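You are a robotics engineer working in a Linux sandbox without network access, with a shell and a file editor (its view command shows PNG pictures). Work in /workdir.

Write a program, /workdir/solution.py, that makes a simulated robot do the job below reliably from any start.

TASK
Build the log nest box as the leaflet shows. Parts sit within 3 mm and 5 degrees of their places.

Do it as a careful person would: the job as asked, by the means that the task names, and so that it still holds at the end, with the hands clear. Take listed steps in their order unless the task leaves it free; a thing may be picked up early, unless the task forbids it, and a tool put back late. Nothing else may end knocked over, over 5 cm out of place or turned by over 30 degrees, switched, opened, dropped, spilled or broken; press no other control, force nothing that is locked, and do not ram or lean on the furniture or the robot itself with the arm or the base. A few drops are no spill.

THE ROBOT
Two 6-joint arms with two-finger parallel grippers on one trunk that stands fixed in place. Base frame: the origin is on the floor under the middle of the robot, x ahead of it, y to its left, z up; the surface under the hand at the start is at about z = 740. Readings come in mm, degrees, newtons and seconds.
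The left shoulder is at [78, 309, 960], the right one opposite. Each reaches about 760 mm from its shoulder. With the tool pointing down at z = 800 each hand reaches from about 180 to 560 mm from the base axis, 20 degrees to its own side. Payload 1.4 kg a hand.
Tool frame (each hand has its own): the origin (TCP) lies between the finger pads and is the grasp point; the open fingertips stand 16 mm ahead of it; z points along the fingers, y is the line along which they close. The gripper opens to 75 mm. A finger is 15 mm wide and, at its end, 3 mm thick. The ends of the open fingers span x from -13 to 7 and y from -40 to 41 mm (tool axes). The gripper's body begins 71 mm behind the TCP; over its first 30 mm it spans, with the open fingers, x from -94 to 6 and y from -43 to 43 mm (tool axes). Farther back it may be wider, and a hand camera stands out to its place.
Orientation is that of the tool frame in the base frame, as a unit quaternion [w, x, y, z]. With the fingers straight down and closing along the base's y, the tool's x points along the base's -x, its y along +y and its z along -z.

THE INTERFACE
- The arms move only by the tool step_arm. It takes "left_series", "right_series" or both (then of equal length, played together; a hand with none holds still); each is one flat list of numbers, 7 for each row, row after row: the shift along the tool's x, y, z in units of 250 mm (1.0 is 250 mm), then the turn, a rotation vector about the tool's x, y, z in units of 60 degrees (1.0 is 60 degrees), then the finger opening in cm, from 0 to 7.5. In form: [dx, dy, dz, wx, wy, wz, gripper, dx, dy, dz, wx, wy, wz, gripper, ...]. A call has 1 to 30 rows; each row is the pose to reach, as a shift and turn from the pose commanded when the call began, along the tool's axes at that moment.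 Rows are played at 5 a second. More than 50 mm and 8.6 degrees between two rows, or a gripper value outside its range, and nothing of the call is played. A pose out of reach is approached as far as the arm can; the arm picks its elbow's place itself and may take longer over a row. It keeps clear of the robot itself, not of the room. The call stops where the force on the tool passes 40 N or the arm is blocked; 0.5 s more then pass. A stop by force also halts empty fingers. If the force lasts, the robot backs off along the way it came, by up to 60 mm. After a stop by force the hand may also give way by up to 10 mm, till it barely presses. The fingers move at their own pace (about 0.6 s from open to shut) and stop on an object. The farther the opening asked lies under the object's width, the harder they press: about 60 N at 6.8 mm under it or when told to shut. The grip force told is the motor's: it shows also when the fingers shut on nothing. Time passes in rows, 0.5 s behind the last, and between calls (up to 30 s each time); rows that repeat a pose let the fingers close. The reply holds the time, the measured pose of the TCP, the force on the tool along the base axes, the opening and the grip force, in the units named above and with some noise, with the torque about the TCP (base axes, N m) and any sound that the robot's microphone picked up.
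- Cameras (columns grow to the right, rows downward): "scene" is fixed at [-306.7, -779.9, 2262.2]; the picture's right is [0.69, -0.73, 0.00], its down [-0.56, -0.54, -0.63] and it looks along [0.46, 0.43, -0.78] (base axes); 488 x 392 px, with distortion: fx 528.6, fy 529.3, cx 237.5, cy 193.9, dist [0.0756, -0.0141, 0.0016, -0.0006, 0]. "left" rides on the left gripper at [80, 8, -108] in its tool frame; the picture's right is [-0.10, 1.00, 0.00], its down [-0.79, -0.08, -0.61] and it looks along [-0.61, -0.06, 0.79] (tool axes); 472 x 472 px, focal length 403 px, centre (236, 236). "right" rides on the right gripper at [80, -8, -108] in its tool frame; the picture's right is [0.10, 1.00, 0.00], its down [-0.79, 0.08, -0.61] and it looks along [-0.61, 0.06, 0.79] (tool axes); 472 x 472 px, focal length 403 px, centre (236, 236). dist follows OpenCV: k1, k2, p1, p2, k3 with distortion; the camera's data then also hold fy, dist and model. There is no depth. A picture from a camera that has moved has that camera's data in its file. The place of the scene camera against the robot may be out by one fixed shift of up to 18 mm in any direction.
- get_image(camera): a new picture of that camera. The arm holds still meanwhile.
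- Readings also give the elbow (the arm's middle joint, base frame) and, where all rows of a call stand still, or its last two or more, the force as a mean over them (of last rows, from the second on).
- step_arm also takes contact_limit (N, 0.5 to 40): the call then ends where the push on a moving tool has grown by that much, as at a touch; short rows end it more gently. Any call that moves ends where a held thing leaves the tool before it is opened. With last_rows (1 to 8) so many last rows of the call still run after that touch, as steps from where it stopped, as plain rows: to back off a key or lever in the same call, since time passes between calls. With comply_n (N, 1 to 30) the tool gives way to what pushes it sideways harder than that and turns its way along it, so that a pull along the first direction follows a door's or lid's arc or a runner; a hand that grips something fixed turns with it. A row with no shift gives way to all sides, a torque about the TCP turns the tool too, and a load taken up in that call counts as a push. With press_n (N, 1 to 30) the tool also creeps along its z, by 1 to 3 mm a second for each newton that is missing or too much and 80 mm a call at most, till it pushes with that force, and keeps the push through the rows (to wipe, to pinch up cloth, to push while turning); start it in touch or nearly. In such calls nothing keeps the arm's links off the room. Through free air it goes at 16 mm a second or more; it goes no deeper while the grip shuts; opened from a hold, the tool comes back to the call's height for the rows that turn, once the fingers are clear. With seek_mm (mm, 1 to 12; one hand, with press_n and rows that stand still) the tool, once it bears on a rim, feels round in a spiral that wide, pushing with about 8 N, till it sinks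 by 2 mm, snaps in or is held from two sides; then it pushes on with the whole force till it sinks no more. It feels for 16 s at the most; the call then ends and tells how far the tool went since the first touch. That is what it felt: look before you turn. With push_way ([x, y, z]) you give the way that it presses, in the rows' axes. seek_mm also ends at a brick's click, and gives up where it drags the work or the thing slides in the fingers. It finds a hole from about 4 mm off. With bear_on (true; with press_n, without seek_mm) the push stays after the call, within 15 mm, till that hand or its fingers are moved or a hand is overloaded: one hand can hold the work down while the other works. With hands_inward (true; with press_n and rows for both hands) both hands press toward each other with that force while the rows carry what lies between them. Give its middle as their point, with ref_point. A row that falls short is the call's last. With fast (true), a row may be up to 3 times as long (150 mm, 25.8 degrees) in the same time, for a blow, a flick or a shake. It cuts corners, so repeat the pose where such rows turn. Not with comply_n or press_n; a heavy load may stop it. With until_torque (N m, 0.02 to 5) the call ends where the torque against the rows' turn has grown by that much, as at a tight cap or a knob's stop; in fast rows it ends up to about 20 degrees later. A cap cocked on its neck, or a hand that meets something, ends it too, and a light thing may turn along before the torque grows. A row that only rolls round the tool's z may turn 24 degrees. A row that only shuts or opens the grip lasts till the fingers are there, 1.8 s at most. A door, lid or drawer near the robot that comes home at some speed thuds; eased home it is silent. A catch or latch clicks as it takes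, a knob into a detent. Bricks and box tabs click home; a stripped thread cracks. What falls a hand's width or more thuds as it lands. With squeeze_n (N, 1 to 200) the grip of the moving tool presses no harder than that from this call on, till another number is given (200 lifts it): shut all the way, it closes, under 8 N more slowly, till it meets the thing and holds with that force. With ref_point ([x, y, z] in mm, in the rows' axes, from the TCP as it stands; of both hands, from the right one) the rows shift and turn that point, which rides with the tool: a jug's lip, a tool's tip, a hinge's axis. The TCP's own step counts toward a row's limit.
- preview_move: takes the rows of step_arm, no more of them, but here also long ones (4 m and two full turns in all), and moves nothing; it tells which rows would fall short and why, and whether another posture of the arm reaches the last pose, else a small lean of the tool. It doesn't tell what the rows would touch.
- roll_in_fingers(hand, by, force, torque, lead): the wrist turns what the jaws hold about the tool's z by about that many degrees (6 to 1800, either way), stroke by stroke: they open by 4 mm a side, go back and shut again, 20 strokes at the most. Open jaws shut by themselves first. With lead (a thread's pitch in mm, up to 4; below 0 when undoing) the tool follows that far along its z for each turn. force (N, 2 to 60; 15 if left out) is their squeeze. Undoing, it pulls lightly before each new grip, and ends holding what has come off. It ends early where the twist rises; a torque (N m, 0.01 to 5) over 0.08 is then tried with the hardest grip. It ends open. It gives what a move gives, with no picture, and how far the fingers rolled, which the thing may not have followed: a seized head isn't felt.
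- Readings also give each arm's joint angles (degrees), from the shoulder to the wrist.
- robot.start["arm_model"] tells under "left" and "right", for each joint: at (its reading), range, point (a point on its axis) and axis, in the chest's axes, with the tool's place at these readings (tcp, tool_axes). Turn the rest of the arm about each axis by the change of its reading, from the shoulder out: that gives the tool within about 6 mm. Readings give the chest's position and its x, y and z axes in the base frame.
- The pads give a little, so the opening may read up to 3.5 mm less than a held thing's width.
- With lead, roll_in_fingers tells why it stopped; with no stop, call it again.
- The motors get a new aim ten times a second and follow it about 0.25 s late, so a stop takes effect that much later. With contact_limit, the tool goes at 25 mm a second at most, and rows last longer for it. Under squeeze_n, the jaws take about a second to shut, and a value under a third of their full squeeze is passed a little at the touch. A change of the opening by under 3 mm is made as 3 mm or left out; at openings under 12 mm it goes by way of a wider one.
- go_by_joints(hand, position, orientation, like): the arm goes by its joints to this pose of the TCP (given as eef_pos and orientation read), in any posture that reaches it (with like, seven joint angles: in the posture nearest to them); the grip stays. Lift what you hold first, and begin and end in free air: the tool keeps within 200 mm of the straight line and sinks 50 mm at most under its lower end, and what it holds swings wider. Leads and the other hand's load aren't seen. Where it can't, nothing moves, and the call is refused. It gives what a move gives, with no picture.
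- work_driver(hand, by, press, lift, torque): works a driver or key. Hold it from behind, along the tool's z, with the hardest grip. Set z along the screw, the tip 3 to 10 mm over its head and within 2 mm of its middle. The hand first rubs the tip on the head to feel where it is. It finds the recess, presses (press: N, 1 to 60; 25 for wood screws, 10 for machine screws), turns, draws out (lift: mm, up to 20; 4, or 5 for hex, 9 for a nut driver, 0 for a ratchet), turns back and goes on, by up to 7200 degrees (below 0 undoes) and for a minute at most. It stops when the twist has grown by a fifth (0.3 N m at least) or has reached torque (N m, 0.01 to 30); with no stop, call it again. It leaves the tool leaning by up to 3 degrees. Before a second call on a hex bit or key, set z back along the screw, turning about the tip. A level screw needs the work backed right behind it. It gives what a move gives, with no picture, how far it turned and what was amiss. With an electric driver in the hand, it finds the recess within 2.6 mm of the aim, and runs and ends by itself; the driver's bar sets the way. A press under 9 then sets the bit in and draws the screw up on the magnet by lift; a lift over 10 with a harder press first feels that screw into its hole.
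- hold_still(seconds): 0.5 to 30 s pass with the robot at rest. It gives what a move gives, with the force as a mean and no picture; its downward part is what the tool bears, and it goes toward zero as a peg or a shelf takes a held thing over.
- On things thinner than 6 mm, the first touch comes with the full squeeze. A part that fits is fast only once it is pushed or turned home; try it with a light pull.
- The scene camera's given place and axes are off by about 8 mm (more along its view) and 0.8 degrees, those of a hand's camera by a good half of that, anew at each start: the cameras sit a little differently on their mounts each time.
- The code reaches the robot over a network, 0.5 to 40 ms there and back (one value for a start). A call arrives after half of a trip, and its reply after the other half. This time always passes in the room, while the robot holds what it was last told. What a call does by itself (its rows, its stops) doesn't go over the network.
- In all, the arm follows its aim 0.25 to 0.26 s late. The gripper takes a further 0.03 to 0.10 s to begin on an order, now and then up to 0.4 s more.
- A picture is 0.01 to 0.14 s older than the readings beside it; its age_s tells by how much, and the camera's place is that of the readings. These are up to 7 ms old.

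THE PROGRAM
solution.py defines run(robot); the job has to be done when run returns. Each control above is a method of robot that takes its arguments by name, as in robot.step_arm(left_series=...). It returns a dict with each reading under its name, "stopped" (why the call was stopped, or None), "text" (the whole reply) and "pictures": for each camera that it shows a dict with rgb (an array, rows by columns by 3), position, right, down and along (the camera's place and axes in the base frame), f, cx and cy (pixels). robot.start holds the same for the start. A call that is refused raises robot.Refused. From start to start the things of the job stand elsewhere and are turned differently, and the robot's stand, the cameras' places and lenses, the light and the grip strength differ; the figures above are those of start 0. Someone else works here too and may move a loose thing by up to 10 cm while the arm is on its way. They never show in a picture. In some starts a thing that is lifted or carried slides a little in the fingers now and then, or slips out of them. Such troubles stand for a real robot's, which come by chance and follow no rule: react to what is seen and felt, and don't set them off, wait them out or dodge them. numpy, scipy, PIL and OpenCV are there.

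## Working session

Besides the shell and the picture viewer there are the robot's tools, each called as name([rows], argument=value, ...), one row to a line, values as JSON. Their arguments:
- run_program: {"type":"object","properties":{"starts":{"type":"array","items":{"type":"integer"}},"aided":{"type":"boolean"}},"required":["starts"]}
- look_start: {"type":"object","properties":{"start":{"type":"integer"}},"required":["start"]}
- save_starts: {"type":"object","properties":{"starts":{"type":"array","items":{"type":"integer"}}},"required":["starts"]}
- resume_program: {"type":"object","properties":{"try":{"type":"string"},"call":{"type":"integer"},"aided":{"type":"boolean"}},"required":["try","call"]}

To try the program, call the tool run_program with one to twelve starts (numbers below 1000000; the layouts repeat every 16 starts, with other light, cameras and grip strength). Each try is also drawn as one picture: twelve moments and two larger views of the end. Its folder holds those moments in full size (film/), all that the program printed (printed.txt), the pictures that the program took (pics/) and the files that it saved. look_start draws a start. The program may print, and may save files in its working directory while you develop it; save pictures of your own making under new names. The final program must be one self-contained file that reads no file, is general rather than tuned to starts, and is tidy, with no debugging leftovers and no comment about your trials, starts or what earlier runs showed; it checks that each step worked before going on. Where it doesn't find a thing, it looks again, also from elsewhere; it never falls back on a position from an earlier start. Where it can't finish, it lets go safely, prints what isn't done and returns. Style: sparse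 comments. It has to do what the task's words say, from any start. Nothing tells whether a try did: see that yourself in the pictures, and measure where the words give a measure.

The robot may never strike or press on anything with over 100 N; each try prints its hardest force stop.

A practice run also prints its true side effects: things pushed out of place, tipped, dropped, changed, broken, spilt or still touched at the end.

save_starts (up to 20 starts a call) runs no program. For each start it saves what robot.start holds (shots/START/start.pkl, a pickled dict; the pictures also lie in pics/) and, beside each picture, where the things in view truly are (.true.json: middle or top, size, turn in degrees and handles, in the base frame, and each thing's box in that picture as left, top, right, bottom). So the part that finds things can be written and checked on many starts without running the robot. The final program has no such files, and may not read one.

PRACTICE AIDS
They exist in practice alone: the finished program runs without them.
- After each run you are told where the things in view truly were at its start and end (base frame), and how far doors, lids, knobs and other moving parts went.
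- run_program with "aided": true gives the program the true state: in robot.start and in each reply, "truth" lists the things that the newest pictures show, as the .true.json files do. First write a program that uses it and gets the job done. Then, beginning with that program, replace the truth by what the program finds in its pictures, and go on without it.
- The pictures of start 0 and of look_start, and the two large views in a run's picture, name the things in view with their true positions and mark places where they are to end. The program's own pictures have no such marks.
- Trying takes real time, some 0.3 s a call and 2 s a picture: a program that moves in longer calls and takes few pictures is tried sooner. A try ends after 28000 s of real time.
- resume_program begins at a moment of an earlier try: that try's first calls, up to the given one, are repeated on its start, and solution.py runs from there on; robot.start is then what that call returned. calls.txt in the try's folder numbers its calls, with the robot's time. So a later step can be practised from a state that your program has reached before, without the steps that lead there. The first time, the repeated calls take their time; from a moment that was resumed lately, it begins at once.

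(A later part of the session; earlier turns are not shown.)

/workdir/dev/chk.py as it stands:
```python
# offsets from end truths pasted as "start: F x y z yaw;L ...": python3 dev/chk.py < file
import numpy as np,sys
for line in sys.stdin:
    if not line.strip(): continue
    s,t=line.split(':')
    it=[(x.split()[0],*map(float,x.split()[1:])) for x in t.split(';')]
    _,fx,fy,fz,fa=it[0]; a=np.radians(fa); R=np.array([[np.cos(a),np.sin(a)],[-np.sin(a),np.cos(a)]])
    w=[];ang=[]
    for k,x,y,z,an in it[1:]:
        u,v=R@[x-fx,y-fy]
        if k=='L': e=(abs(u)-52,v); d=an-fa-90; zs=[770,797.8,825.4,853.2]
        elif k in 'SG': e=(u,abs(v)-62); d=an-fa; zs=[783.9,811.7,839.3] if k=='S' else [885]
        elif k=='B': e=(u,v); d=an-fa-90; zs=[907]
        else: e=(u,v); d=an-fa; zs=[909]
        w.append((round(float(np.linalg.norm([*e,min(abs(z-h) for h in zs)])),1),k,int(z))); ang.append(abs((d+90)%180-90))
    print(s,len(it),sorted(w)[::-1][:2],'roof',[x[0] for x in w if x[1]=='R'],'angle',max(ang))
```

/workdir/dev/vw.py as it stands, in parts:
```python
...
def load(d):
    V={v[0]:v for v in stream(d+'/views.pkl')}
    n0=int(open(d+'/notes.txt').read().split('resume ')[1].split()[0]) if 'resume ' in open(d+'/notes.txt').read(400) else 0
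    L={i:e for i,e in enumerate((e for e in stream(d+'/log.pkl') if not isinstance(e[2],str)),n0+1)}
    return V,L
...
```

run_program(starts=[304,306,307,308,310,311,314,315,316,317,318,319])

```text
start 304: the program ran to its end; ended at 867 s after 508 calls; force stops 0; side effects: none; picture: runs/026_start304/film.png
truly, at the start (base frame, mm): nest box floor middle [591.0, 58.0, 755.0], turned 94.0 degrees; long log middle [373.0, 283.0, 754.0], turned -78.0 degrees; long log middle [428.0, 264.0, 754.0], turned -90.0 degrees; short log middle [576.0, -117.0, 754.0], turned -5.0 degrees; short log middle [443.0, -163.0, 754.0], turned -1.0 degrees; long log middle [488.0, 268.0, 754.0], turned -92.0 degrees; long log middle [530.0, 275.0, 754.0], turned -91.0 degrees; short log middle [501.0, -232.0, 754.0], turned -24.0 degrees; short log middle [467.0, -460.0, 754.0], turned 163.0 degrees; long log middle [583.0, 306.0, 754.0], turned -91.0 degrees; long log middle [754.0, 235.0, 754.0], turned 102.0 degrees; short log middle [459.0, -311.0, 754.0], turned 4.0 degrees; short log middle [454.0, -387.0, 754.0], turned 13.0 degrees; long log middle [661.0, 353.0, 754.0], turned -96.0 degrees; long log middle [360.0, 27.0, 754.0], turned -85.0 degrees; holed gable middle [453.0, 433.0, 772.0], turned 28.0 degrees
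truly, at the end (base frame, mm): nest box floor middle [452.0, 21.0, 755.0], turned 91.0 degrees; long log middle [451.0, 73.0, 798.0], turned 1.0 degrees; long log middle [453.0, -31.0, 770.0], turned -179.0 degrees; short log middle [390.0, 20.0, 784.0], turned 91.0 degrees; short log middle [514.0, 22.0, 784.0], turned 91.0 degrees; long log middle [451.0, 73.0, 770.0], turned -179.0 degrees; long log middle [453.0, -31.0, 798.0], turned 1.0 degrees; short log middle [514.0, 22.0, 812.0], turned 91.0 degrees; short log middle [390.0, 21.0, 839.0], turned -89.0 degrees; long log middle [452.0, -31.0, 825.0], turned -179.0 degrees; long log middle [451.0, 74.0, 853.0], turned 1.0 degrees; short log middle [390.0, 20.0, 812.0], turned 91.0 degrees; short log middle [514.0, 23.0, 839.0], turned 91.0 degrees; long log middle [452.0, -30.0, 853.0], turned -179.0 degrees; long log middle [451.0, 73.0, 825.0], turned 1.0 degrees; holed gable middle [390.0, 21.0, 885.0], turned -89.0 degrees
The nest box is built.

start 306: the program ran to its end; ended at 754 s after 441 calls; force stops 0; side effects: none; picture: runs/026_start306/film.png
truly, at the start (base frame, mm): nest box floor middle [523.0, -124.0, 755.0], turned 168.0 degrees; long log middle [510.0, 271.0, 754.0], turned 171.0 degrees; long log middle [316.0, 169.0, 754.0], turned -73.0 degrees; short log middle [384.0, -182.0, 754.0], turned 98.0 degrees; short log middle [345.0, -297.0, 754.0], turned 7.0 degrees; long log middle [390.0, 222.0, 754.0], turned -86.0 degrees; long log middle [437.0, 93.0, 754.0], turned -93.0 degrees; short log middle [363.0, -355.0, 754.0], turned -172.0 degrees; short log middle [358.0, -433.0, 754.0], turned 0.0 degrees; long log middle [662.0, 123.0, 754.0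], turned 100.0 degrees; long log middle [511.0, 144.0, 754.0], turned 100.0 degrees; short log middle [467.0, -586.0, 754.0], turned -91.0 degrees; short log middle [358.0, -528.0, 754.0], turned -22.0 degrees; long log middle [595.0, 140.0, 754.0], turned -92.0 degrees; long log middle [275.0, -66.0, 754.0], turned -71.0 degrees; holed gable middle [399.0, 404.0, 772.0], turned -23.0 degrees
truly, at the end (base frame, mm): nest box floor middle [376.0, 2.0, 755.0], turned -180.0 degrees; long log middle [427.0, 1.0, 798.0], turned 90.0 degrees; long log middle [323.0, 2.0, 825.0], turned -90.0 degrees; short log middle [376.0, -61.0, 784.0], turned 0.0 degrees; short log middle [375.0, 63.0, 784.0], turned 0.0 degrees; long log middle [324.0, 1.0, 770.0], turned 90.0 degrees; long log middle [427.0, 2.0, 825.0], turned -90.0 degrees; short log middle [375.0, -60.0, 812.0], turned 180.0 degrees; short log middle [375.0, 64.0, 812.0], turned 0.0 degrees; long log middle [324.0, 2.0, 853.0], turned 90.0 degrees; long log middle [428.0, 2.0, 770.0], turned 90.0 degrees; short log middle [376.0, 65.0, 839.0], turned 0.0 degrees; short log middle [375.0, -59.0, 839.0], turned 0.0 degrees; long log middle [428.0, 2.0, 853.0], turned -90.0 degrees; long log middle [323.0, 1.0, 798.0], turned -90.0 degrees; holed gable middle [376.0, 64.0, 885.0], turned 0.0 degrees
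The nest box is built.

start 307: the program ran to its end; ended at 758 s after 447 calls; force stops 0; side effects: none; picture: runs/026_start307/film.png
truly, at the start (base frame, mm): nest box floor middle [455.0, 78.0, 755.0], turned -90.0 degrees; long log middle [281.0, 296.0, 754.0], turned -76.0 degrees; long log middle [586.0, 275.0, 754.0], turned 89.0 degrees; short log middle [358.0, -67.0, 754.0], turned -16.0 degrees; short log middle [325.0, -304.0, 754.0], turned 5.0 degrees; long log middle [313.0, 609.0, 754.0], turned 69.0 degrees; long log middle [411.0, 332.0, 754.0], turned -111.0 degrees; short log middle [348.0, -157.0, 754.0], turned 8.0 degrees; short log middle [362.0, -218.0, 754.0], turned -2.0 degrees; long log middle [486.0, 279.0, 754.0], turned 95.0 degrees; long log middle [547.0, 307.0, 754.0], turned -93.0 degrees; short log middle [338.0, -260.0, 754.0], turned 1.0 degrees; short log middle [453.0, -407.0, 754.0], turned 24.0 degrees; long log middle [632.0, 264.0, 754.0], turned -85.0 degrees; long log middle [314.0, 65.0, 754.0], turned 91.0 degrees; holed gable middle [453.0, 539.0, 772.0], turned 115.0 degrees
truly, at the end (base frame, mm): nest box floor middle [398.0, 59.0, 755.0], turned -90.0 degrees; long log middle [397.0, 111.0, 770.0], turned 1.0 degrees; long log middle [398.0, 7.0, 825.0], turned -179.0 degrees; short log middle [459.0, 60.0, 839.0], turned 91.0 degrees; short log middle [335.0, 58.0, 812.0], turned 91.0 degrees; long log middle [396.0, 111.0, 825.0], turned 1.0 degrees; long log middle [398.0, 7.0, 798.0], turned -179.0 degrees; short log middle [460.0, 60.0, 784.0], turned 91.0 degrees; short log middle [336.0, 58.0, 784.0], turned 91.0 degrees; long log middle [398.0, 7.0, 770.0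], turned 1.0 degrees; long log middle [397.0, 111.0, 798.0], turned 1.0 degrees; short log middle [459.0, 60.0, 812.0], turned 91.0 degrees; short log middle [335.0, 59.0, 839.0], turned 91.0 degrees; long log middle [396.0, 111.0, 853.0], turned 1.0 degrees; long log middle [398.0, 7.0, 853.0], turned 1.0 degrees; holed gable middle [336.0, 58.0, 885.0], turned 91.0 degrees
The nest box is built.

start 308: the program ran to its end; ended at 754 s after 469 calls; force stops 0; side effects: none; picture: runs/026_start308/film.png
truly, at the start (base frame, mm): nest box floor middle [575.0, 44.0, 755.0], turned -93.0 degrees; long log middle [350.0, 242.0, 754.0], turned -87.0 degrees; long log middle [396.0, 267.0, 754.0], turned -93.0 degrees; short log middle [584.0, -78.0, 754.0], turned 176.0 degrees; short log middle [445.0, -151.0, 754.0], turned -6.0 degrees; long log middle [450.0, 241.0, 754.0], turned -91.0 degrees; long log middle [568.0, 241.0, 754.0], turned -84.0 degrees; short log middle [431.0, -196.0, 754.0], turned 0.0 degrees; short log middle [530.0, -439.0, 754.0], turned 4.0 degrees; long log middle [709.0, 71.0, 754.0], turned 90.0 degrees; long log middle [619.0, 262.0, 754.0], turned -92.0 degrees; short log middle [462.0, -245.0, 754.0], turned 2.0 degrees; short log middle [410.0, -337.0, 754.0], turned 35.0 degrees; long log middle [716.0, 275.0, 754.0], turned -50.0 degrees; long log middle [374.0, -27.0, 754.0], turned 76.0 degrees; holed gable middle [478.0, 498.0, 772.0], turned -35.0 degrees
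truly, at the end (base frame, mm): nest box floor middle [393.0, 48.0, 755.0], turned -89.0 degrees; short log middle [332.0, 46.0, 784.0], turned -89.0 degrees; short log middle [455.0, 48.0, 784.0], turned 91.0 degrees; long log middle [393.0, 99.0, 770.0], turned -179.0 degrees; long log middle [393.0, 100.0, 798.0], turned 1.0 degrees; short log middle [456.0, 49.0, 812.0], turned 91.0 degrees; short log middle [331.0, 48.0, 839.0], turned 91.0 degrees; long log middle [393.0, 100.0, 825.0], turned 1.0 degrees; short log middle [332.0, 47.0, 812.0], turned 90.0 degrees; short log middle [455.0, 49.0, 839.0], turned 91.0 degrees; green roof middle [393.0, 49.0, 909.0], turned 91.0 degrees
The nest box is built.

start 310: the program ran to its end; ended at 753 s after 443 calls; force stops 0; side effects: none; picture: runs/026_start310/film.png
truly, at the start (base frame, mm): nest box floor middle [471.0, -122.0, 755.0], turned -79.0 degrees; long log middle [218.0, 166.0, 754.0], turned -92.0 degrees; long log middle [266.0, 173.0, 754.0], turned -96.0 degrees; short log middle [292.0, -254.0, 754.0], turned 4.0 degrees; short log middle [341.0, -343.0, 754.0], turned -19.0 degrees; long log middle [321.0, 118.0, 754.0], turned -86.0 degrees; long log middle [370.0, 172.0, 754.0], turned -95.0 degrees; short log middle [279.0, -640.0, 754.0], turned 31.0 degrees; short log middle [312.0, -408.0, 754.0], turned -1.0 degrees; long log middle [451.0, 91.0, 754.0], turned -100.0 degrees; long log middle [522.0, 189.0, 754.0], turned -101.0 degrees; short log middle [259.0, -460.0, 754.0], turned -174.0 degrees; short log middle [269.0, -511.0, 754.0], turned -6.0 degrees; long log middle [584.0, 126.0, 754.0], turned -88.0 degrees; long log middle [230.0, -116.0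, 754.0], turned -78.0 degrees; holed gable middle [269.0, 358.0, 772.0], turned -28.0 degrees
truly, at the end (base frame, mm): nest box floor middle [402.0, -46.0, 755.0], turned -89.0 degrees; long log middle [401.0, 7.0, 853.0], turned 1.0 degrees; long log middle [402.0, -98.0, 798.0], turned 1.0 degrees; short log middle [340.0, -47.0, 784.0], turned 90.0 degrees; short log middle [464.0, -46.0, 784.0], turned 90.0 degrees; long log middle [403.0, -97.0, 853.0], turned 1.0 degrees; long log middle [402.0, 6.0, 770.0], turned 1.0 degrees; short log middle [463.0, -44.0, 839.0], turned -89.0 degrees; short log middle [464.0, -45.0, 812.0], turned 91.0 degrees; long log middle [401.0, 7.0, 825.0], turned 1.0 degrees; long log middle [401.0, 6.0, 798.0], turned -179.0 degrees; short log middle [340.0, -47.0, 812.0], turned -89.0 degrees; short log middle [339.0, -46.0, 839.0], turned 91.0 degrees; long log middle [402.0, -97.0, 825.0], turned 1.0 degrees; long log middle [403.0, -98.0, 770.0], turned -180.0 degrees; holed gable middle [340.0, -47.0, 885.0], turned -89.0 degrees
The nest box is built.

start 311: the program ran to its end; ended at 843 s after 508 calls; force stops 0; side effects: none; picture: runs/026_start311/film.png
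truly, at the start (base frame, mm): nest box floor middle [616.0, -115.0, 755.0], turned -96.0 degrees; long log middle [388.0, 144.0, 754.0], turned -99.0 degrees; long log middle [417.0, 397.0, 754.0], turned 34.0 degrees; short log middle [440.0, -318.0, 754.0], turned -127.0 degrees; short log middle [402.0, -212.0, 754.0], turned -2.0 degrees; long log middle [330.0, 190.0, 754.0], turned -91.0 degrees; long log middle [478.0, 160.0, 754.0], turned -66.0 degrees; short log middle [485.0, -655.0, 754.0], turned 128.0 degrees; short log middle [434.0, -415.0, 754.0], turned -6.0 degrees; long log middle [566.0, 138.0, 754.0], turned -92.0 degrees; long log middle [627.0, 140.0, 754.0], turned -88.0 degrees; short log middle [413.0, -457.0, 754.0], turned 0.0 degrees; short log middle [527.0, -510.0, 754.0], turned 0.0 degrees; long log middle [684.0, 103.0, 754.0], turned -89.0 degrees; long log middle [378.0, -54.0, 754.0], turned -83.0 degrees; holed gable middle [606.0, 319.0, 772.0], turned -163.0 degrees
truly, at the end (base frame, mm): nest box floor middle [444.0, -48.0, 755.0], turned -91.0 degrees; long log middle [442.0, -99.0, 825.0], turned -2.0 degrees; short log middle [381.0, -46.0, 784.0], turned -91.0 degrees; short log middle [506.0, -48.0, 784.0], turned 89.0 degrees; short log middle [381.0, -45.0, 839.0], turned -91.0 degrees; short log middle [506.0, -49.0, 812.0], turned 89.0 degrees; long log middle [445.0, 5.0, 770.0], turned -1.0 degrees; long log middle [442.0, -99.0, 853.0], turned -2.0 degrees; short log middle [382.0, -46.0, 812.0], turned 89.0 degrees; short log middle [505.0, -49.0, 839.0], turned 89.0 degrees; long log middle [444.0, 5.0, 853.0], turned -2.0 degrees; long log middle [444.0, 5.0, 798.0], turned -1.0 degrees; holed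 gable middle [381.0, -45.0, 885.0], turned 89.0 degrees; red ridge beam middle [443.0, -47.0, 907.0], turned 178.0 degrees; green roof middle [442.0, -47.0, 909.0], turned -92.0 degrees
The nest box is built.

start 314: the program ran to its end; ended at 678 s after 401 calls; force stops 0; side effects: none; picture: runs/026_start314/film.png
truly, at the start (base frame, mm): nest box floor middle [480.0, -50.0, 755.0], turned -90.0 degrees; long log middle [289.0, 194.0, 754.0], turned -90.0 degrees; long log middle [327.0, 170.0, 754.0], turned -92.0 degrees; short log middle [338.0, -169.0, 754.0], turned -85.0 degrees; short log middle [649.0, -19.0, 754.0], turned -79.0 degrees; long log middle [372.0, 142.0, 754.0], turned -95.0 degrees; long log middle [418.0, 165.0, 754.0], turned -89.0 degrees; short log middle [349.0, -305.0, 754.0], turned 0.0 degrees; short log middle [385.0, -352.0, 754.0], turned -2.0 degrees; long log middle [472.0, 143.0, 754.0], turned -85.0 degrees; long log middle [547.0, 186.0, 754.0], turned -101.0 degrees; short log middle [381.0, -407.0, 754.0], turned -14.0 degrees; short log middle [364.0, -522.0, 754.0], turned 123.0 degrees; long log middle [597.0, 254.0, 754.0], turned -89.0 degrees; long log middle [276.0, -115.0, 754.0], turned -88.0 degrees; holed gable middle [463.0, 367.0, 772.0], turned 103.0 degrees
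truly, at the end (base frame, mm): nest box floor middle [421.0, -58.0, 755.0], turned -89.0 degrees; long log middle [421.0, -108.0, 853.0], turned 1.0 degrees; long log middle [421.0, -109.0, 798.0], turned -179.0 degrees; short log middle [482.0, -56.0, 784.0], turned -89.0 degrees; short log middle [358.0, -59.0, 784.0], turned -89.0 degrees; long log middle [419.0, -5.0, 798.0], turned 1.0 degrees; short log middle [481.0, -55.0, 812.0], turned 91.0 degrees; short log middle [357.0, -58.0, 812.0], turned 91.0 degrees; long log middle [419.0, -6.0, 770.0], turned 1.0 degrees; long log middle [418.0, -4.0, 825.0], turned -179.0 degrees; short log middle [481.0, -54.0, 839.0], turned 91.0 degrees; short log middle [357.0, -57.0, 839.0], turned -89.0 degrees; long log middle [419.0, -4.0, 853.0], turned 1.0 degrees; long log middle [420.0, -108.0, 825.0], turned -179.0 degrees; holed gable middle [358.0, -58.0, 885.0], turned -88.0 degrees; plain gable middle [482.0, -55.0, 885.0], turned 92.0 degrees
The nest box is built.

start 315: the program ran to its end; ended at 694 s after 423 calls; force stops 0; side effects: none; picture: runs/026_start315/film.png
truly, at the start (base frame, mm): nest box floor middle [543.0, 66.0, 755.0], turned -89.0 degrees; long log middle [359.0, 453.0, 754.0], turned 102.0 degrees; long log middle [339.0, 258.0, 754.0], turned 79.0 degrees; short log middle [396.0, -110.0, 754.0], turned -4.0 degrees; short log middle [391.0, -155.0, 754.0], turned -4.0 degrees; long log middle [434.0, 282.0, 754.0], turned -93.0 degrees; long log middle [490.0, 270.0, 754.0], turned -92.0 degrees; short log middle [388.0, -197.0, 754.0], turned 3.0 degrees; short log middle [377.0, -252.0, 754.0], turned -11.0 degrees; long log middle [579.0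, 276.0, 754.0], turned -88.0 degrees; long log middle [694.0, 243.0, 754.0], turned 79.0 degrees; short log middle [524.0, -170.0, 754.0], turned -112.0 degrees; short log middle [413.0, -425.0, 754.0], turned -150.0 degrees; long log middle [627.0, 280.0, 754.0], turned -84.0 degrees; long log middle [316.0, 61.0, 754.0], turned -80.0 degrees; holed gable middle [546.0, 437.0, 772.0], turned -5.0 degrees
truly, at the end (base frame, mm): nest box floor middle [413.0, 45.0, 755.0], turned -89.0 degrees; long log middle [412.0, 97.0, 825.0], turned 0.0 degrees; long log middle [413.0, -7.0, 770.0], turned -179.0 degrees; short log middle [475.0, 46.0, 784.0], turned 91.0 degrees; short log middle [351.0, 44.0, 784.0], turned 91.0 degrees; long log middle [414.0, -7.0, 798.0], turned -179.0 degrees; long log middle [413.0, 97.0, 770.0], turned 1.0 degrees; short log middle [351.0, 44.0, 812.0], turned 91.0 degrees; short log middle [475.0, 45.0, 839.0], turned 91.0 degrees; long log middle [412.0, 97.0, 798.0], turned -179.0 degrees; long log middle [413.0, 97.0, 853.0], turned -180.0 degrees; short log middle [475.0, 46.0, 812.0], turned -89.0 degrees; short log middle [351.0, 45.0, 839.0], turned -89.0 degrees; long log middle [414.0, -7.0, 853.0], turned 0.0 degrees; long log middle [414.0, -7.0, 825.0], turned -180.0 degrees; holed gable middle [351.0, 45.0, 885.0], turned -90.0 degrees
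The nest box is built.

start 316: the program ran to its end; ended at 777 s after 460 calls; force stops 0; side effects: none; picture: runs/026_start316/film.png
truly, at the start (base frame, mm): nest box floor middle [656.0, -115.0, 755.0], turned 96.0 degrees; long log middle [327.0, 242.0, 754.0], turned 86.0 degrees; long log middle [384.0, 153.0, 754.0], turned -88.0 degrees; short log middle [405.0, -206.0, 754.0], turned 1.0 degrees; short log middle [397.0, -257.0, 754.0], turned -5.0 degrees; long log middle [433.0, 183.0, 754.0], turned -84.0 degrees; long log middle [488.0, 141.0, 754.0], turned -94.0 degrees; short log middle [409.0, -304.0, 754.0], turned -1.0 degrees; short log middle [493.0, -436.0, 754.0], turned 78.0 degrees; long log middle [569.0, 341.0, 754.0], turned 144.0 degrees; long log middle [594.0, 172.0, 754.0], turned -140.0 degrees; short log middle [364.0, -376.0, 754.0], turned -22.0 degrees; short log middle [364.0, -504.0, 754.0], turned 136.0 degrees; long log middle [491.0, -85.0, 754.0], turned 111.0 degrees; long log middle [332.0, -53.0, 754.0], turned -86.0 degrees; holed gable middle [409.0, 373.0, 772.0], turned 96.0 degrees
truly, at the end (base frame, mm): nest box floor middle [409.0, -51.0, 755.0], turned 88.0 degrees; long log middle [410.0, 1.0, 798.0], turned -1.0 degrees; long log middle [407.0, -103.0, 770.0], turned 178.0 degrees; short log middle [471.0, -53.0, 784.0], turned 88.0 degrees; short log middle [346.0, -50.0, 784.0], turned 88.0 degrees; long log middle [410.0, 1.0, 770.0], turned -2.0 degrees; long log middle [410.0, 1.0, 853.0], turned -2.0 degrees; short log middle [470.0, -52.0, 812.0], turned 89.0 degrees; short log middle [470.0, -53.0, 839.0], turned -91.0 degrees; long log middle [410.0,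 1.0, 825.0], turned 179.0 degrees; long log middle [407.0, -103.0, 798.0], turned 178.0 degrees; short log middle [346.0, -49.0, 812.0], turned 89.0 degrees; short log middle [346.0, -49.0, 839.0], turned -91.0 degrees; long log middle [407.0, -103.0, 825.0], turned 178.0 degrees; long log middle [407.0, -103.0, 853.0], turned -2.0 degrees; holed gable middle [346.0, -49.0, 885.0], turned 88.0 degrees
The nest box is built.

start 317: the program ran to its end; ended at 700 s after 424 calls; force stops 0; side effects: none; picture: runs/026_start317/film.png
truly, at the start (base frame, mm): nest box floor middle [492.0, 62.0, 755.0], turned -96.0 degrees; long log middle [336.0, 281.0, 754.0], turned -89.0 degrees; long log middle [383.0, 264.0, 754.0], turned -91.0 degrees; short log middle [414.0, -101.0, 754.0], turned -3.0 degrees; short log middle [409.0, -160.0, 754.0], turned 1.0 degrees; long log middle [435.0, 272.0, 754.0], turned -93.0 degrees; long log middle [479.0, 268.0, 754.0], turned -89.0 degrees; short log middle [410.0, -208.0, 754.0], turned 8.0 degrees; short log middle [417.0, -263.0, 754.0], turned 9.0 degrees; long log middle [524.0, 260.0, 754.0], turned -93.0 degrees; long log middle [594.0, 271.0, 754.0], turned -99.0 degrees; short log middle [412.0, -316.0, 754.0], turned -3.0 degrees; short log middle [527.0, -401.0, 754.0], turned 13.0 degrees; long log middle [678.0, 232.0, 754.0], turned -110.0 degrees; long log middle [332.0, 22.0, 754.0], turned -95.0 degrees; holed gable middle [408.0, 465.0, 772.0], turned -67.0 degrees
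truly, at the end (base frame, mm): nest box floor middle [431.0, 35.0, 755.0], turned -90.0 degrees; short log middle [492.0, 35.0, 784.0], turned -90.0 degrees; short log middle [368.0, 35.0, 784.0], turned 90.0 degrees; long log middle [431.0, 87.0, 770.0], turned 180.0 degrees; short log middle [492.0, 35.0, 812.0], turned 90.0 degrees; short log middle [368.0, 35.0, 812.0], turned 90.0 degrees; long log middle [431.0, 87.0, 798.0], turned 180.0 degrees; long log middle [430.0, 87.0, 825.0], turned 180.0 degrees; short log middle [493.0, 35.0, 839.0], turned 90.0 degrees; short log middle [369.0, 36.0, 839.0], turned 90.0 degrees; holed gable middle [369.0, 35.0, 885.0], turned 90.0 degrees; plain gable middle [493.0, 34.0, 885.0], turned 90.0 degrees; green roof middle [430.0, 35.0, 909.0], turned 90.0 degrees
The nest box is built.

start 318: the program ran to its end; ended at 762 s after 464 calls; force stops 0; side effects: none; picture: runs/026_start318/film.png
truly, at the start (base frame, mm): nest box floor middle [430.0, 100.0, 755.0], turned -90.0 degrees; long log middle [301.0, 441.0, 754.0], turned -180.0 degrees; long log middle [242.0, 326.0, 754.0], turned -104.0 degrees; short log middle [403.0, -16.0, 754.0], turned -3.0 degrees; short log middle [277.0, -107.0, 754.0], turned -11.0 degrees; long log middle [299.0, 308.0, 754.0], turned -92.0 degrees; long log middle [375.0, 328.0, 754.0], turned -90.0 degrees; short log middle [316.0, -165.0, 754.0], turned 8.0 degrees; short log middle [275.0, -211.0, 754.0], turned -180.0 degrees; long log middle [433.0, 291.0, 754.0], turned 82.0 degrees; long log middle [373.0, 519.0, 754.0], turned 6.0 degrees; short log middle [332.0, -313.0, 754.0], turned 29.0 degrees; short log middle [306.0, -58.0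, 754.0], turned 179.0 degrees; long log middle [527.0, 321.0, 754.0], turned -122.0 degrees; long log middle [209.0, 78.0, 754.0], turned -93.0 degrees; holed gable middle [221.0, 543.0, 772.0], turned 62.0 degrees
truly, at the end (base frame, mm): nest box floor middle [415.0, 50.0, 755.0], turned -90.0 degrees; long log middle [415.0, 103.0, 853.0], turned -180.0 degrees; long log middle [414.0, 103.0, 825.0], turned -180.0 degrees; short log middle [352.0, 50.0, 812.0], turned 90.0 degrees; short log middle [477.0, 50.0, 784.0], turned -90.0 degrees; long log middle [414.0, 102.0, 798.0], turned -179.0 degrees; short log middle [353.0, 49.0, 784.0], turned 90.0 degrees; short log middle [352.0, 51.0, 839.0], turned -90.0 degrees; long log middle [414.0, 102.0, 770.0], turned 0.0 degrees; short log middle [476.0, 51.0, 812.0], turned 91.0 degrees; short log middle [476.0, 51.0, 839.0], turned -90.0 degrees; holed gable middle [352.0, 51.0, 885.0], turned -90.0 degrees; plain gable middle [476.0, 51.0, 885.0], turned -90.0 degrees; green roof middle [413.0, 51.0, 909.0], turned -90.0 degrees
The nest box is built.

start 319: the program ran to its end; ended at 865 s after 529 calls; force stops 0; side effects: none; picture: runs/026_start319/film.png
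truly, at the start (base frame, mm): nest box floor middle [567.0, 91.0, 755.0], turned -84.0 degrees; long log middle [358.0, 354.0, 754.0], turned -96.0 degrees; long log middle [417.0, 294.0, 754.0], turned -81.0 degrees; short log middle [417.0, -55.0, 754.0], turned -6.0 degrees; short log middle [437.0, -116.0, 754.0], turned -8.0 degrees; long log middle [479.0, 328.0, 754.0], turned -85.0 degrees; long log middle [531.0, 299.0, 754.0], turned -97.0 degrees; short log middle [452.0, -211.0, 754.0], turned 4.0 degrees; short log middle [440.0, -405.0, 754.0], turned -148.0 degrees; long log middle [619.0, 333.0, 754.0], turned -78.0 degrees; long log middle [729.0, 118.0, 754.0], turned 87.0 degrees; short log middle [453.0, -260.0, 754.0], turned 6.0 degrees; short log middle [473.0, -319.0, 754.0], turned 9.0 degrees; long log middle [725.0, 328.0, 754.0], turned -85.0 degrees; long log middle [364.0, 67.0, 754.0], turned -84.0 degrees; holed gable middle [439.0, 500.0, 772.0], turned 162.0 degrees
truly, at the end (base frame, mm): nest box floor middle [451.0, 59.0, 755.0], turned -89.0 degrees; long log middle [451.0, 6.0, 825.0], turned -179.0 degrees; long log middle [450.0, 111.0, 770.0], turned -179.0 degrees; short log middle [389.0, 58.0, 839.0], turned 90.0 degrees; short log middle [513.0, 59.0, 784.0], turned -89.0 degrees; long log middle [450.0, 110.0, 798.0], turned 1.0 degrees; long log middle [451.0, 6.0, 798.0], turned -179.0 degrees; short log middle [389.0, 57.0, 784.0], turned 91.0 degrees; short log middle [513.0, 59.0, 839.0], turned -90.0 degrees; long log middle [450.0, 110.0, 825.0], turned 1.0 degrees; short log middle [513.0, 59.0, 812.0], turned 91.0 degrees; short log middle [389.0, 57.0, 812.0], turned 91.0 degrees; long log middle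 [452.0, 6.0, 853.0], turned 0.0 degrees; long log middle [451.0, 7.0, 770.0], turned -179.0 degrees; holed gable middle [389.0, 58.0, 885.0], turned -90.0 degrees; plain gable middle [514.0, 59.0, 885.0], turned -90.0 degrees
The nest box is built.
```

```bash
cd /workdir && cmp solution.py final_026.bak && echo same && python3 dev/chk.py <<'E'
304:F 452 21 755 91;L 451 73 798 1;L 453 -31 770 -179;S 390 20 784 91;S 514 22 784 91;L 451 73 770 -179;L 453 -31 798 1;S 514 22 812 91;S 390 21 839 -89;L 452 -31 825 -179;L 451 74 853 1;S 390 20 812 91;S 514 23 839 91;L 452 -30 853 -179;L 451 73 825 1;G 390 21 885 -89
306:F 376 2 755 -180;L 427 1 798 90;L 323 2 825 -90;S 376 -61 784 0;S 375 63 784 0;L 324 1 770 90;L 427 2 825 -90;S 375 -60 812 180;S 375 64 812 0;L 324 2 853 90;L 428 2 770 90;S 376 65 839 0;S 375 -59 839 0;L 428 2 853 -90;L 323 1 798 -90;G 376 64 885 0
307:F 398 59 755 -90;L 397 111 770 1;L 398 7 825 -179;S 459 60 839 91;S 335 58 812 91;L 396 111 825 1;L 398 7 798 -179;S 460 60 784 91;S 336 58 784 91;L 398 7 770 1;L 397 111 798 1;S 459 60 812 91;S 335 59 839 91;L 396 111 853 1;L 398 7 853 1;G 336 58 885 91
308:F 393 48 755 -89;S 332 46 784 -89;S 455 48 784 91;L 393 99 770 -179;L 393 100 798 1;S 456 49 812 91;S 331 48 839 91;L 393 100 825 1;S 332 47 812 90;S 455 49 839 91;R 393 49 909 91
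310:F 402 -46 755 -89;L 401 7 853 1;L 402 -98 798 1;S 340 -47 784 90;S 464 -46 784 90;L 403 -97 853 1;L 402 6 770 1;S 463 -44 839 -89;S 464 -45 812 91;L 401 7 825 1;L 401 6 798 -179;S 340 -47 812 -89;S 339 -46 839 91;L 402 -97 825 1;L 403 -98 770 -180;G 340 -47 885 -89
311:F 444 -48 755 -91;L 442 -99 825 -2;S 381 -46 784 -91;S 506 -48 784 89;S 381 -45 839 -91;S 506 -49 812 89;L 445 5 770 -1;L 442 -99 853 -2;S 382 -46 812 89;S 505 -49 839 89;L 444 5 853 -2;L 444 5 798 -1;G 381 -45 885 89;B 443 -47 907 178;R 442 -47 909 -92
314:F 421 -58 755 -89;L 421 -108 853 1;L 421 -109 798 -179;S 482 -56 784 -89;S 358 -59 784 -89;L 419 -5 798 1;S 481 -55 812 91;S 357 -58 812 91;L 419 -6 770 1;L 418 -4 825 -179;S 481 -54 839 91;S 357 -57 839 -89;L 419 -4 853 1;L 420 -108 825 -179;G 358 -58 885 -88;G 482 -55 885 92
315:F 413 45 755 -89;L 412 97 825 0;L 413 -7 770 -179;S 475 46 784 91;S 351 44 784 91;L 414 -7 798 -179;L 413 97 770 1;S 351 44 812 91;S 475 45 839 91;L 412 97 798 -179;L 413 97 853 -180;S 475 46 812 -89;S 351 45 839 -89;L 414 -7 853 0;L 414 -7 825 -180;G 351 45 885 -90
316:F 409 -51 755 88;L 410 1 798 -1;L 407 -103 770 178;S 471 -53 784 88;S 346 -50 784 88;L 410 1 770 -2;L 410 1 853 -2;S 470 -52 812 89;S 470 -53 839 -91;L 410 1 825 179;L 407 -103 798 178;S 346 -49 812 89;S 346 -49 839 -91;L 407 -103 825 178;L 407 -103 853 -2;G 346 -49 885 88
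317:F 431 35 755 -90;S 492 35 784 -90;S 368 35 784 90;L 431 87 770 180;S 492 35 812 90;S 368 35 812 90;L 431 87 798 180;L 430 87 825 180;S 493 35 839 90;S 369 36 839 90;G 369 35 885 90;G 493 34 885 90;R 430 35 909 90
318:F 415 50 755 -90;L 415 103 853 -180;L 414 103 825 -180;S 352 50 812 90;S 477 50 784 -90;L 414 102 798 -179;S 353 49 784 90;S 352 51 839 -90;L 414 102 770 0;S 476 51 812 91;S 476 51 839 -90;G 352 51 885 -90;G 476 51 885 -90;R 413 51 909 -90
319:F 451 59 755 -89;L 451 6 825 -179;L 450 111 770 -179;S 389 58 839 90;S 513 59 784 -89;L 450 110 798 1;L 451 6 798 -179;S 389 57 784 91;S 513 59 839 -90;L 450 110 825 1;S 513 59 812 91;S 389 57 812 91;L 452 6 853 0;L 451 7 770 -179;G 389 58 885 -90;G 514 59 885 -90
E
ls runs/026_start314; ls runs/026_start314/pics | tail -4
cat > dev/lastpics.py <<'E'
import sys,glob,cv2,numpy as np
ims=[]
back=int(sys.argv[1])
for r in sys.argv[2:]:
    f=sorted([p for p in glob.glob(r+'/pics/*.png') if 'scene' not in p])[-back]
    im=cv2.resize(cv2.imread(f),(400,400)); cv2.putText(im,r.split('start')[-1]+' '+f.split('/')[-1][:-4],(5,20),0,0.6,(0,255,255),2); ims.append(im)
while len(ims)%4: ims.append(ims[0]*0)
cv2.imwrite('/workdir/v/last.png',np.vstack([np.hstack(ims[i:i+4]) for i in range(0,len(ims),4)]))
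E
python3 dev/lastpics.py 1 runs/026_*
```

```text
same
304 16 [(1.4, 'L', 853), (1.1, 'S', 839)] roof [] angle 0.0
306 16 [(1.4, 'S', 839), (1.4, 'S', 784)] roof [] angle 0.0
307 16 [(2.0, 'L', 853), (2.0, 'L', 825)] roof [] angle 1.0
308 11 [(1.4, 'S', 784), (1.3, 'L', 770)] roof [1.0] angle 1.0
310 16 [(1.5, 'S', 839), (1.4, 'S', 839)] roof [] angle 1.0
311 15 [(2.2, 'S', 839), (2.2, 'R', 909)] roof [2.2] angle 1.0
314 16 [(3.5, 'S', 839), (2.9, 'S', 839)] roof [] angle 1.0
315 16 [(1.1, 'S', 839), (1.1, 'S', 839)] roof [] angle 1.0
316 16 [(1.6, 'S', 784), (1.5, 'S', 812)] roof [] angle 1.0
317 13 [(1.1, 'L', 825), (1.0, 'S', 839)] roof [1.0] angle 0.0
318 14 [(2.2, 'R', 909), (1.5, 'L', 825)] roof [2.2] angle 1.0
319 16 [(1.5, 'G', 885), (1.4, 'L', 825)] roof [] angle 1.0
calls.txt
film
film.png
pics
printed.txt
solution.py
443_left.json
443_left.png
446_left.json
446_left.png
```

View /workdir/v/last.png

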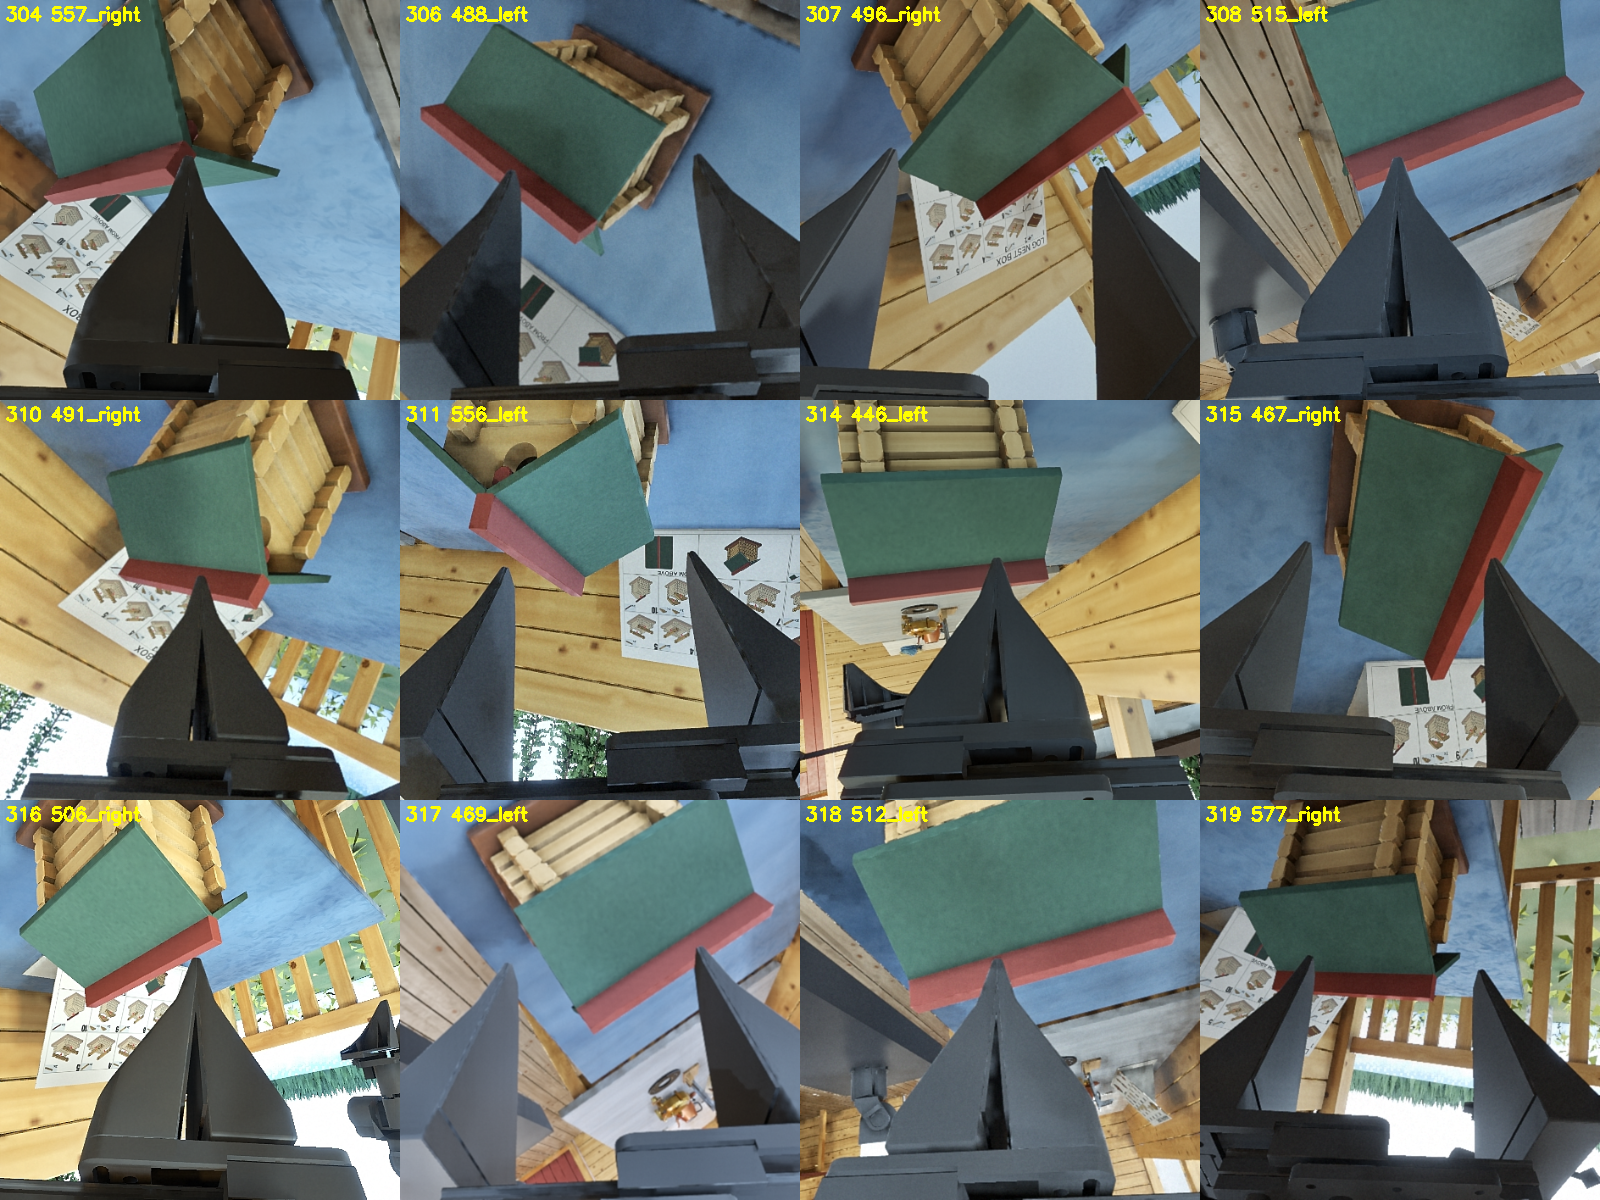

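```bash
cd /workdir && python3 - <<'E'
import glob,json,numpy as np
for f in sorted(glob.glob('runs/026_start314/pics/*.json')):
    n=int(f.split('/')[-1][:3])
    if n<150 or 'scene' in f: continue
    j=json.load(open(f));p=np.array(j['position'])-[421,-58,755]
    if np.hypot(*p[:2])<215 or n>410: print(f.split('/')[-1][:-5],p.round().astype(int).tolist(),end='; ')
E
```

```text
158_right [-119, -175, 106]; 165_right [-122, -176, 139]; 169_right [-118, -178, 135]; 172_right [-61, -119, 158]; 174_right [-63, -119, 141]; 176_right [-61, -119, 123]; 179_right [-61, -120, 171]; 182_right [-100, 95, 146]; 186_right [-98, 101, 142]; 188_right [-118, -49, 171]; 190_right [-120, -51, 152]; 193_right [-118, -52, 134]; 196_right [-118, -52, 184]; 207_left [-121, 54, 173]; 209_left [-122, 55, 154]; 212_left [-121, 57, 136]; 215_left [-121, 57, 184]; 225_right [64, -112, 190]; 227_right [63, -112, 172]; 229_right [63, -110, 153]; 232_right [63, -112, 202]; 241_right [-60, -117, 188]; 243_right [-62, -117, 171]; 245_right [-61, -116, 152]; 249_right [-61, -118, 201]; 257_right [-118, -53, 195]; 260_right [-122, -52, 179]; 262_right [-121, -52, 160]; 265_right [-120, -53, 209]; 268_left [99, 116, 141]; 274_left [97, 122, 133]; 276_left [-121, 56, 197]; 278_left [-122, 57, 184]; 280_left [-121, 57, 164]; 283_left [-120, 58, 212]; 293_right [64, -112, 217]; 295_right [62, -114, 201]; 298_right [63, -112, 181]; 301_right [64, -112, 230]; 310_right [-60, -118, 213]; 313_right [-61, -118, 198]; 315_right [-60, -119, 179]; 318_right [-62, -119, 229]; 329_left [-131, -48, 206]; 331_left [-134, -45, 184]; 333_left [-134, -44, 169]; 336_left [-134, -44, 220]; 357_left [-121, 58, 228]; 359_left [-122, 59, 211]; 361_left [-119, 58, 195]; 364_left [-120, 58, 242]; 374_left [66, 153, 230]; 376_left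 [64, 155, 216]; 378_left [63, 154, 194]; 381_left [62, 154, 244]; 392_left [-58, 130, 271]; 394_left [-60, 131, 253]; 396_left [-58, 129, 234]; 399_left [-58, 129, 281]; 408_left [-127, 4, 283]; 410_left [-130, 6, 261]; 412_left [-130, 7, 261]; 414_left [-129, 8, 265]; 417_left [-129, 5, 240]; 420_left [-128, 5, 290]; 424_right [108, -378, 155]; 429_right [110, -375, 160]; 431_right [-134, -2, 286]; 433_left [-307, 202, 336]; 435_right [-132, -1, 268]; 436_left [-307, 202, 336]; 438_right [-132, 0, 246]; 439_left [-307, 202, 336]; 442_right [-129, 2, 298]; 443_left [-307, 202, 336]; 446_left [-61, 334, 271]; 
```

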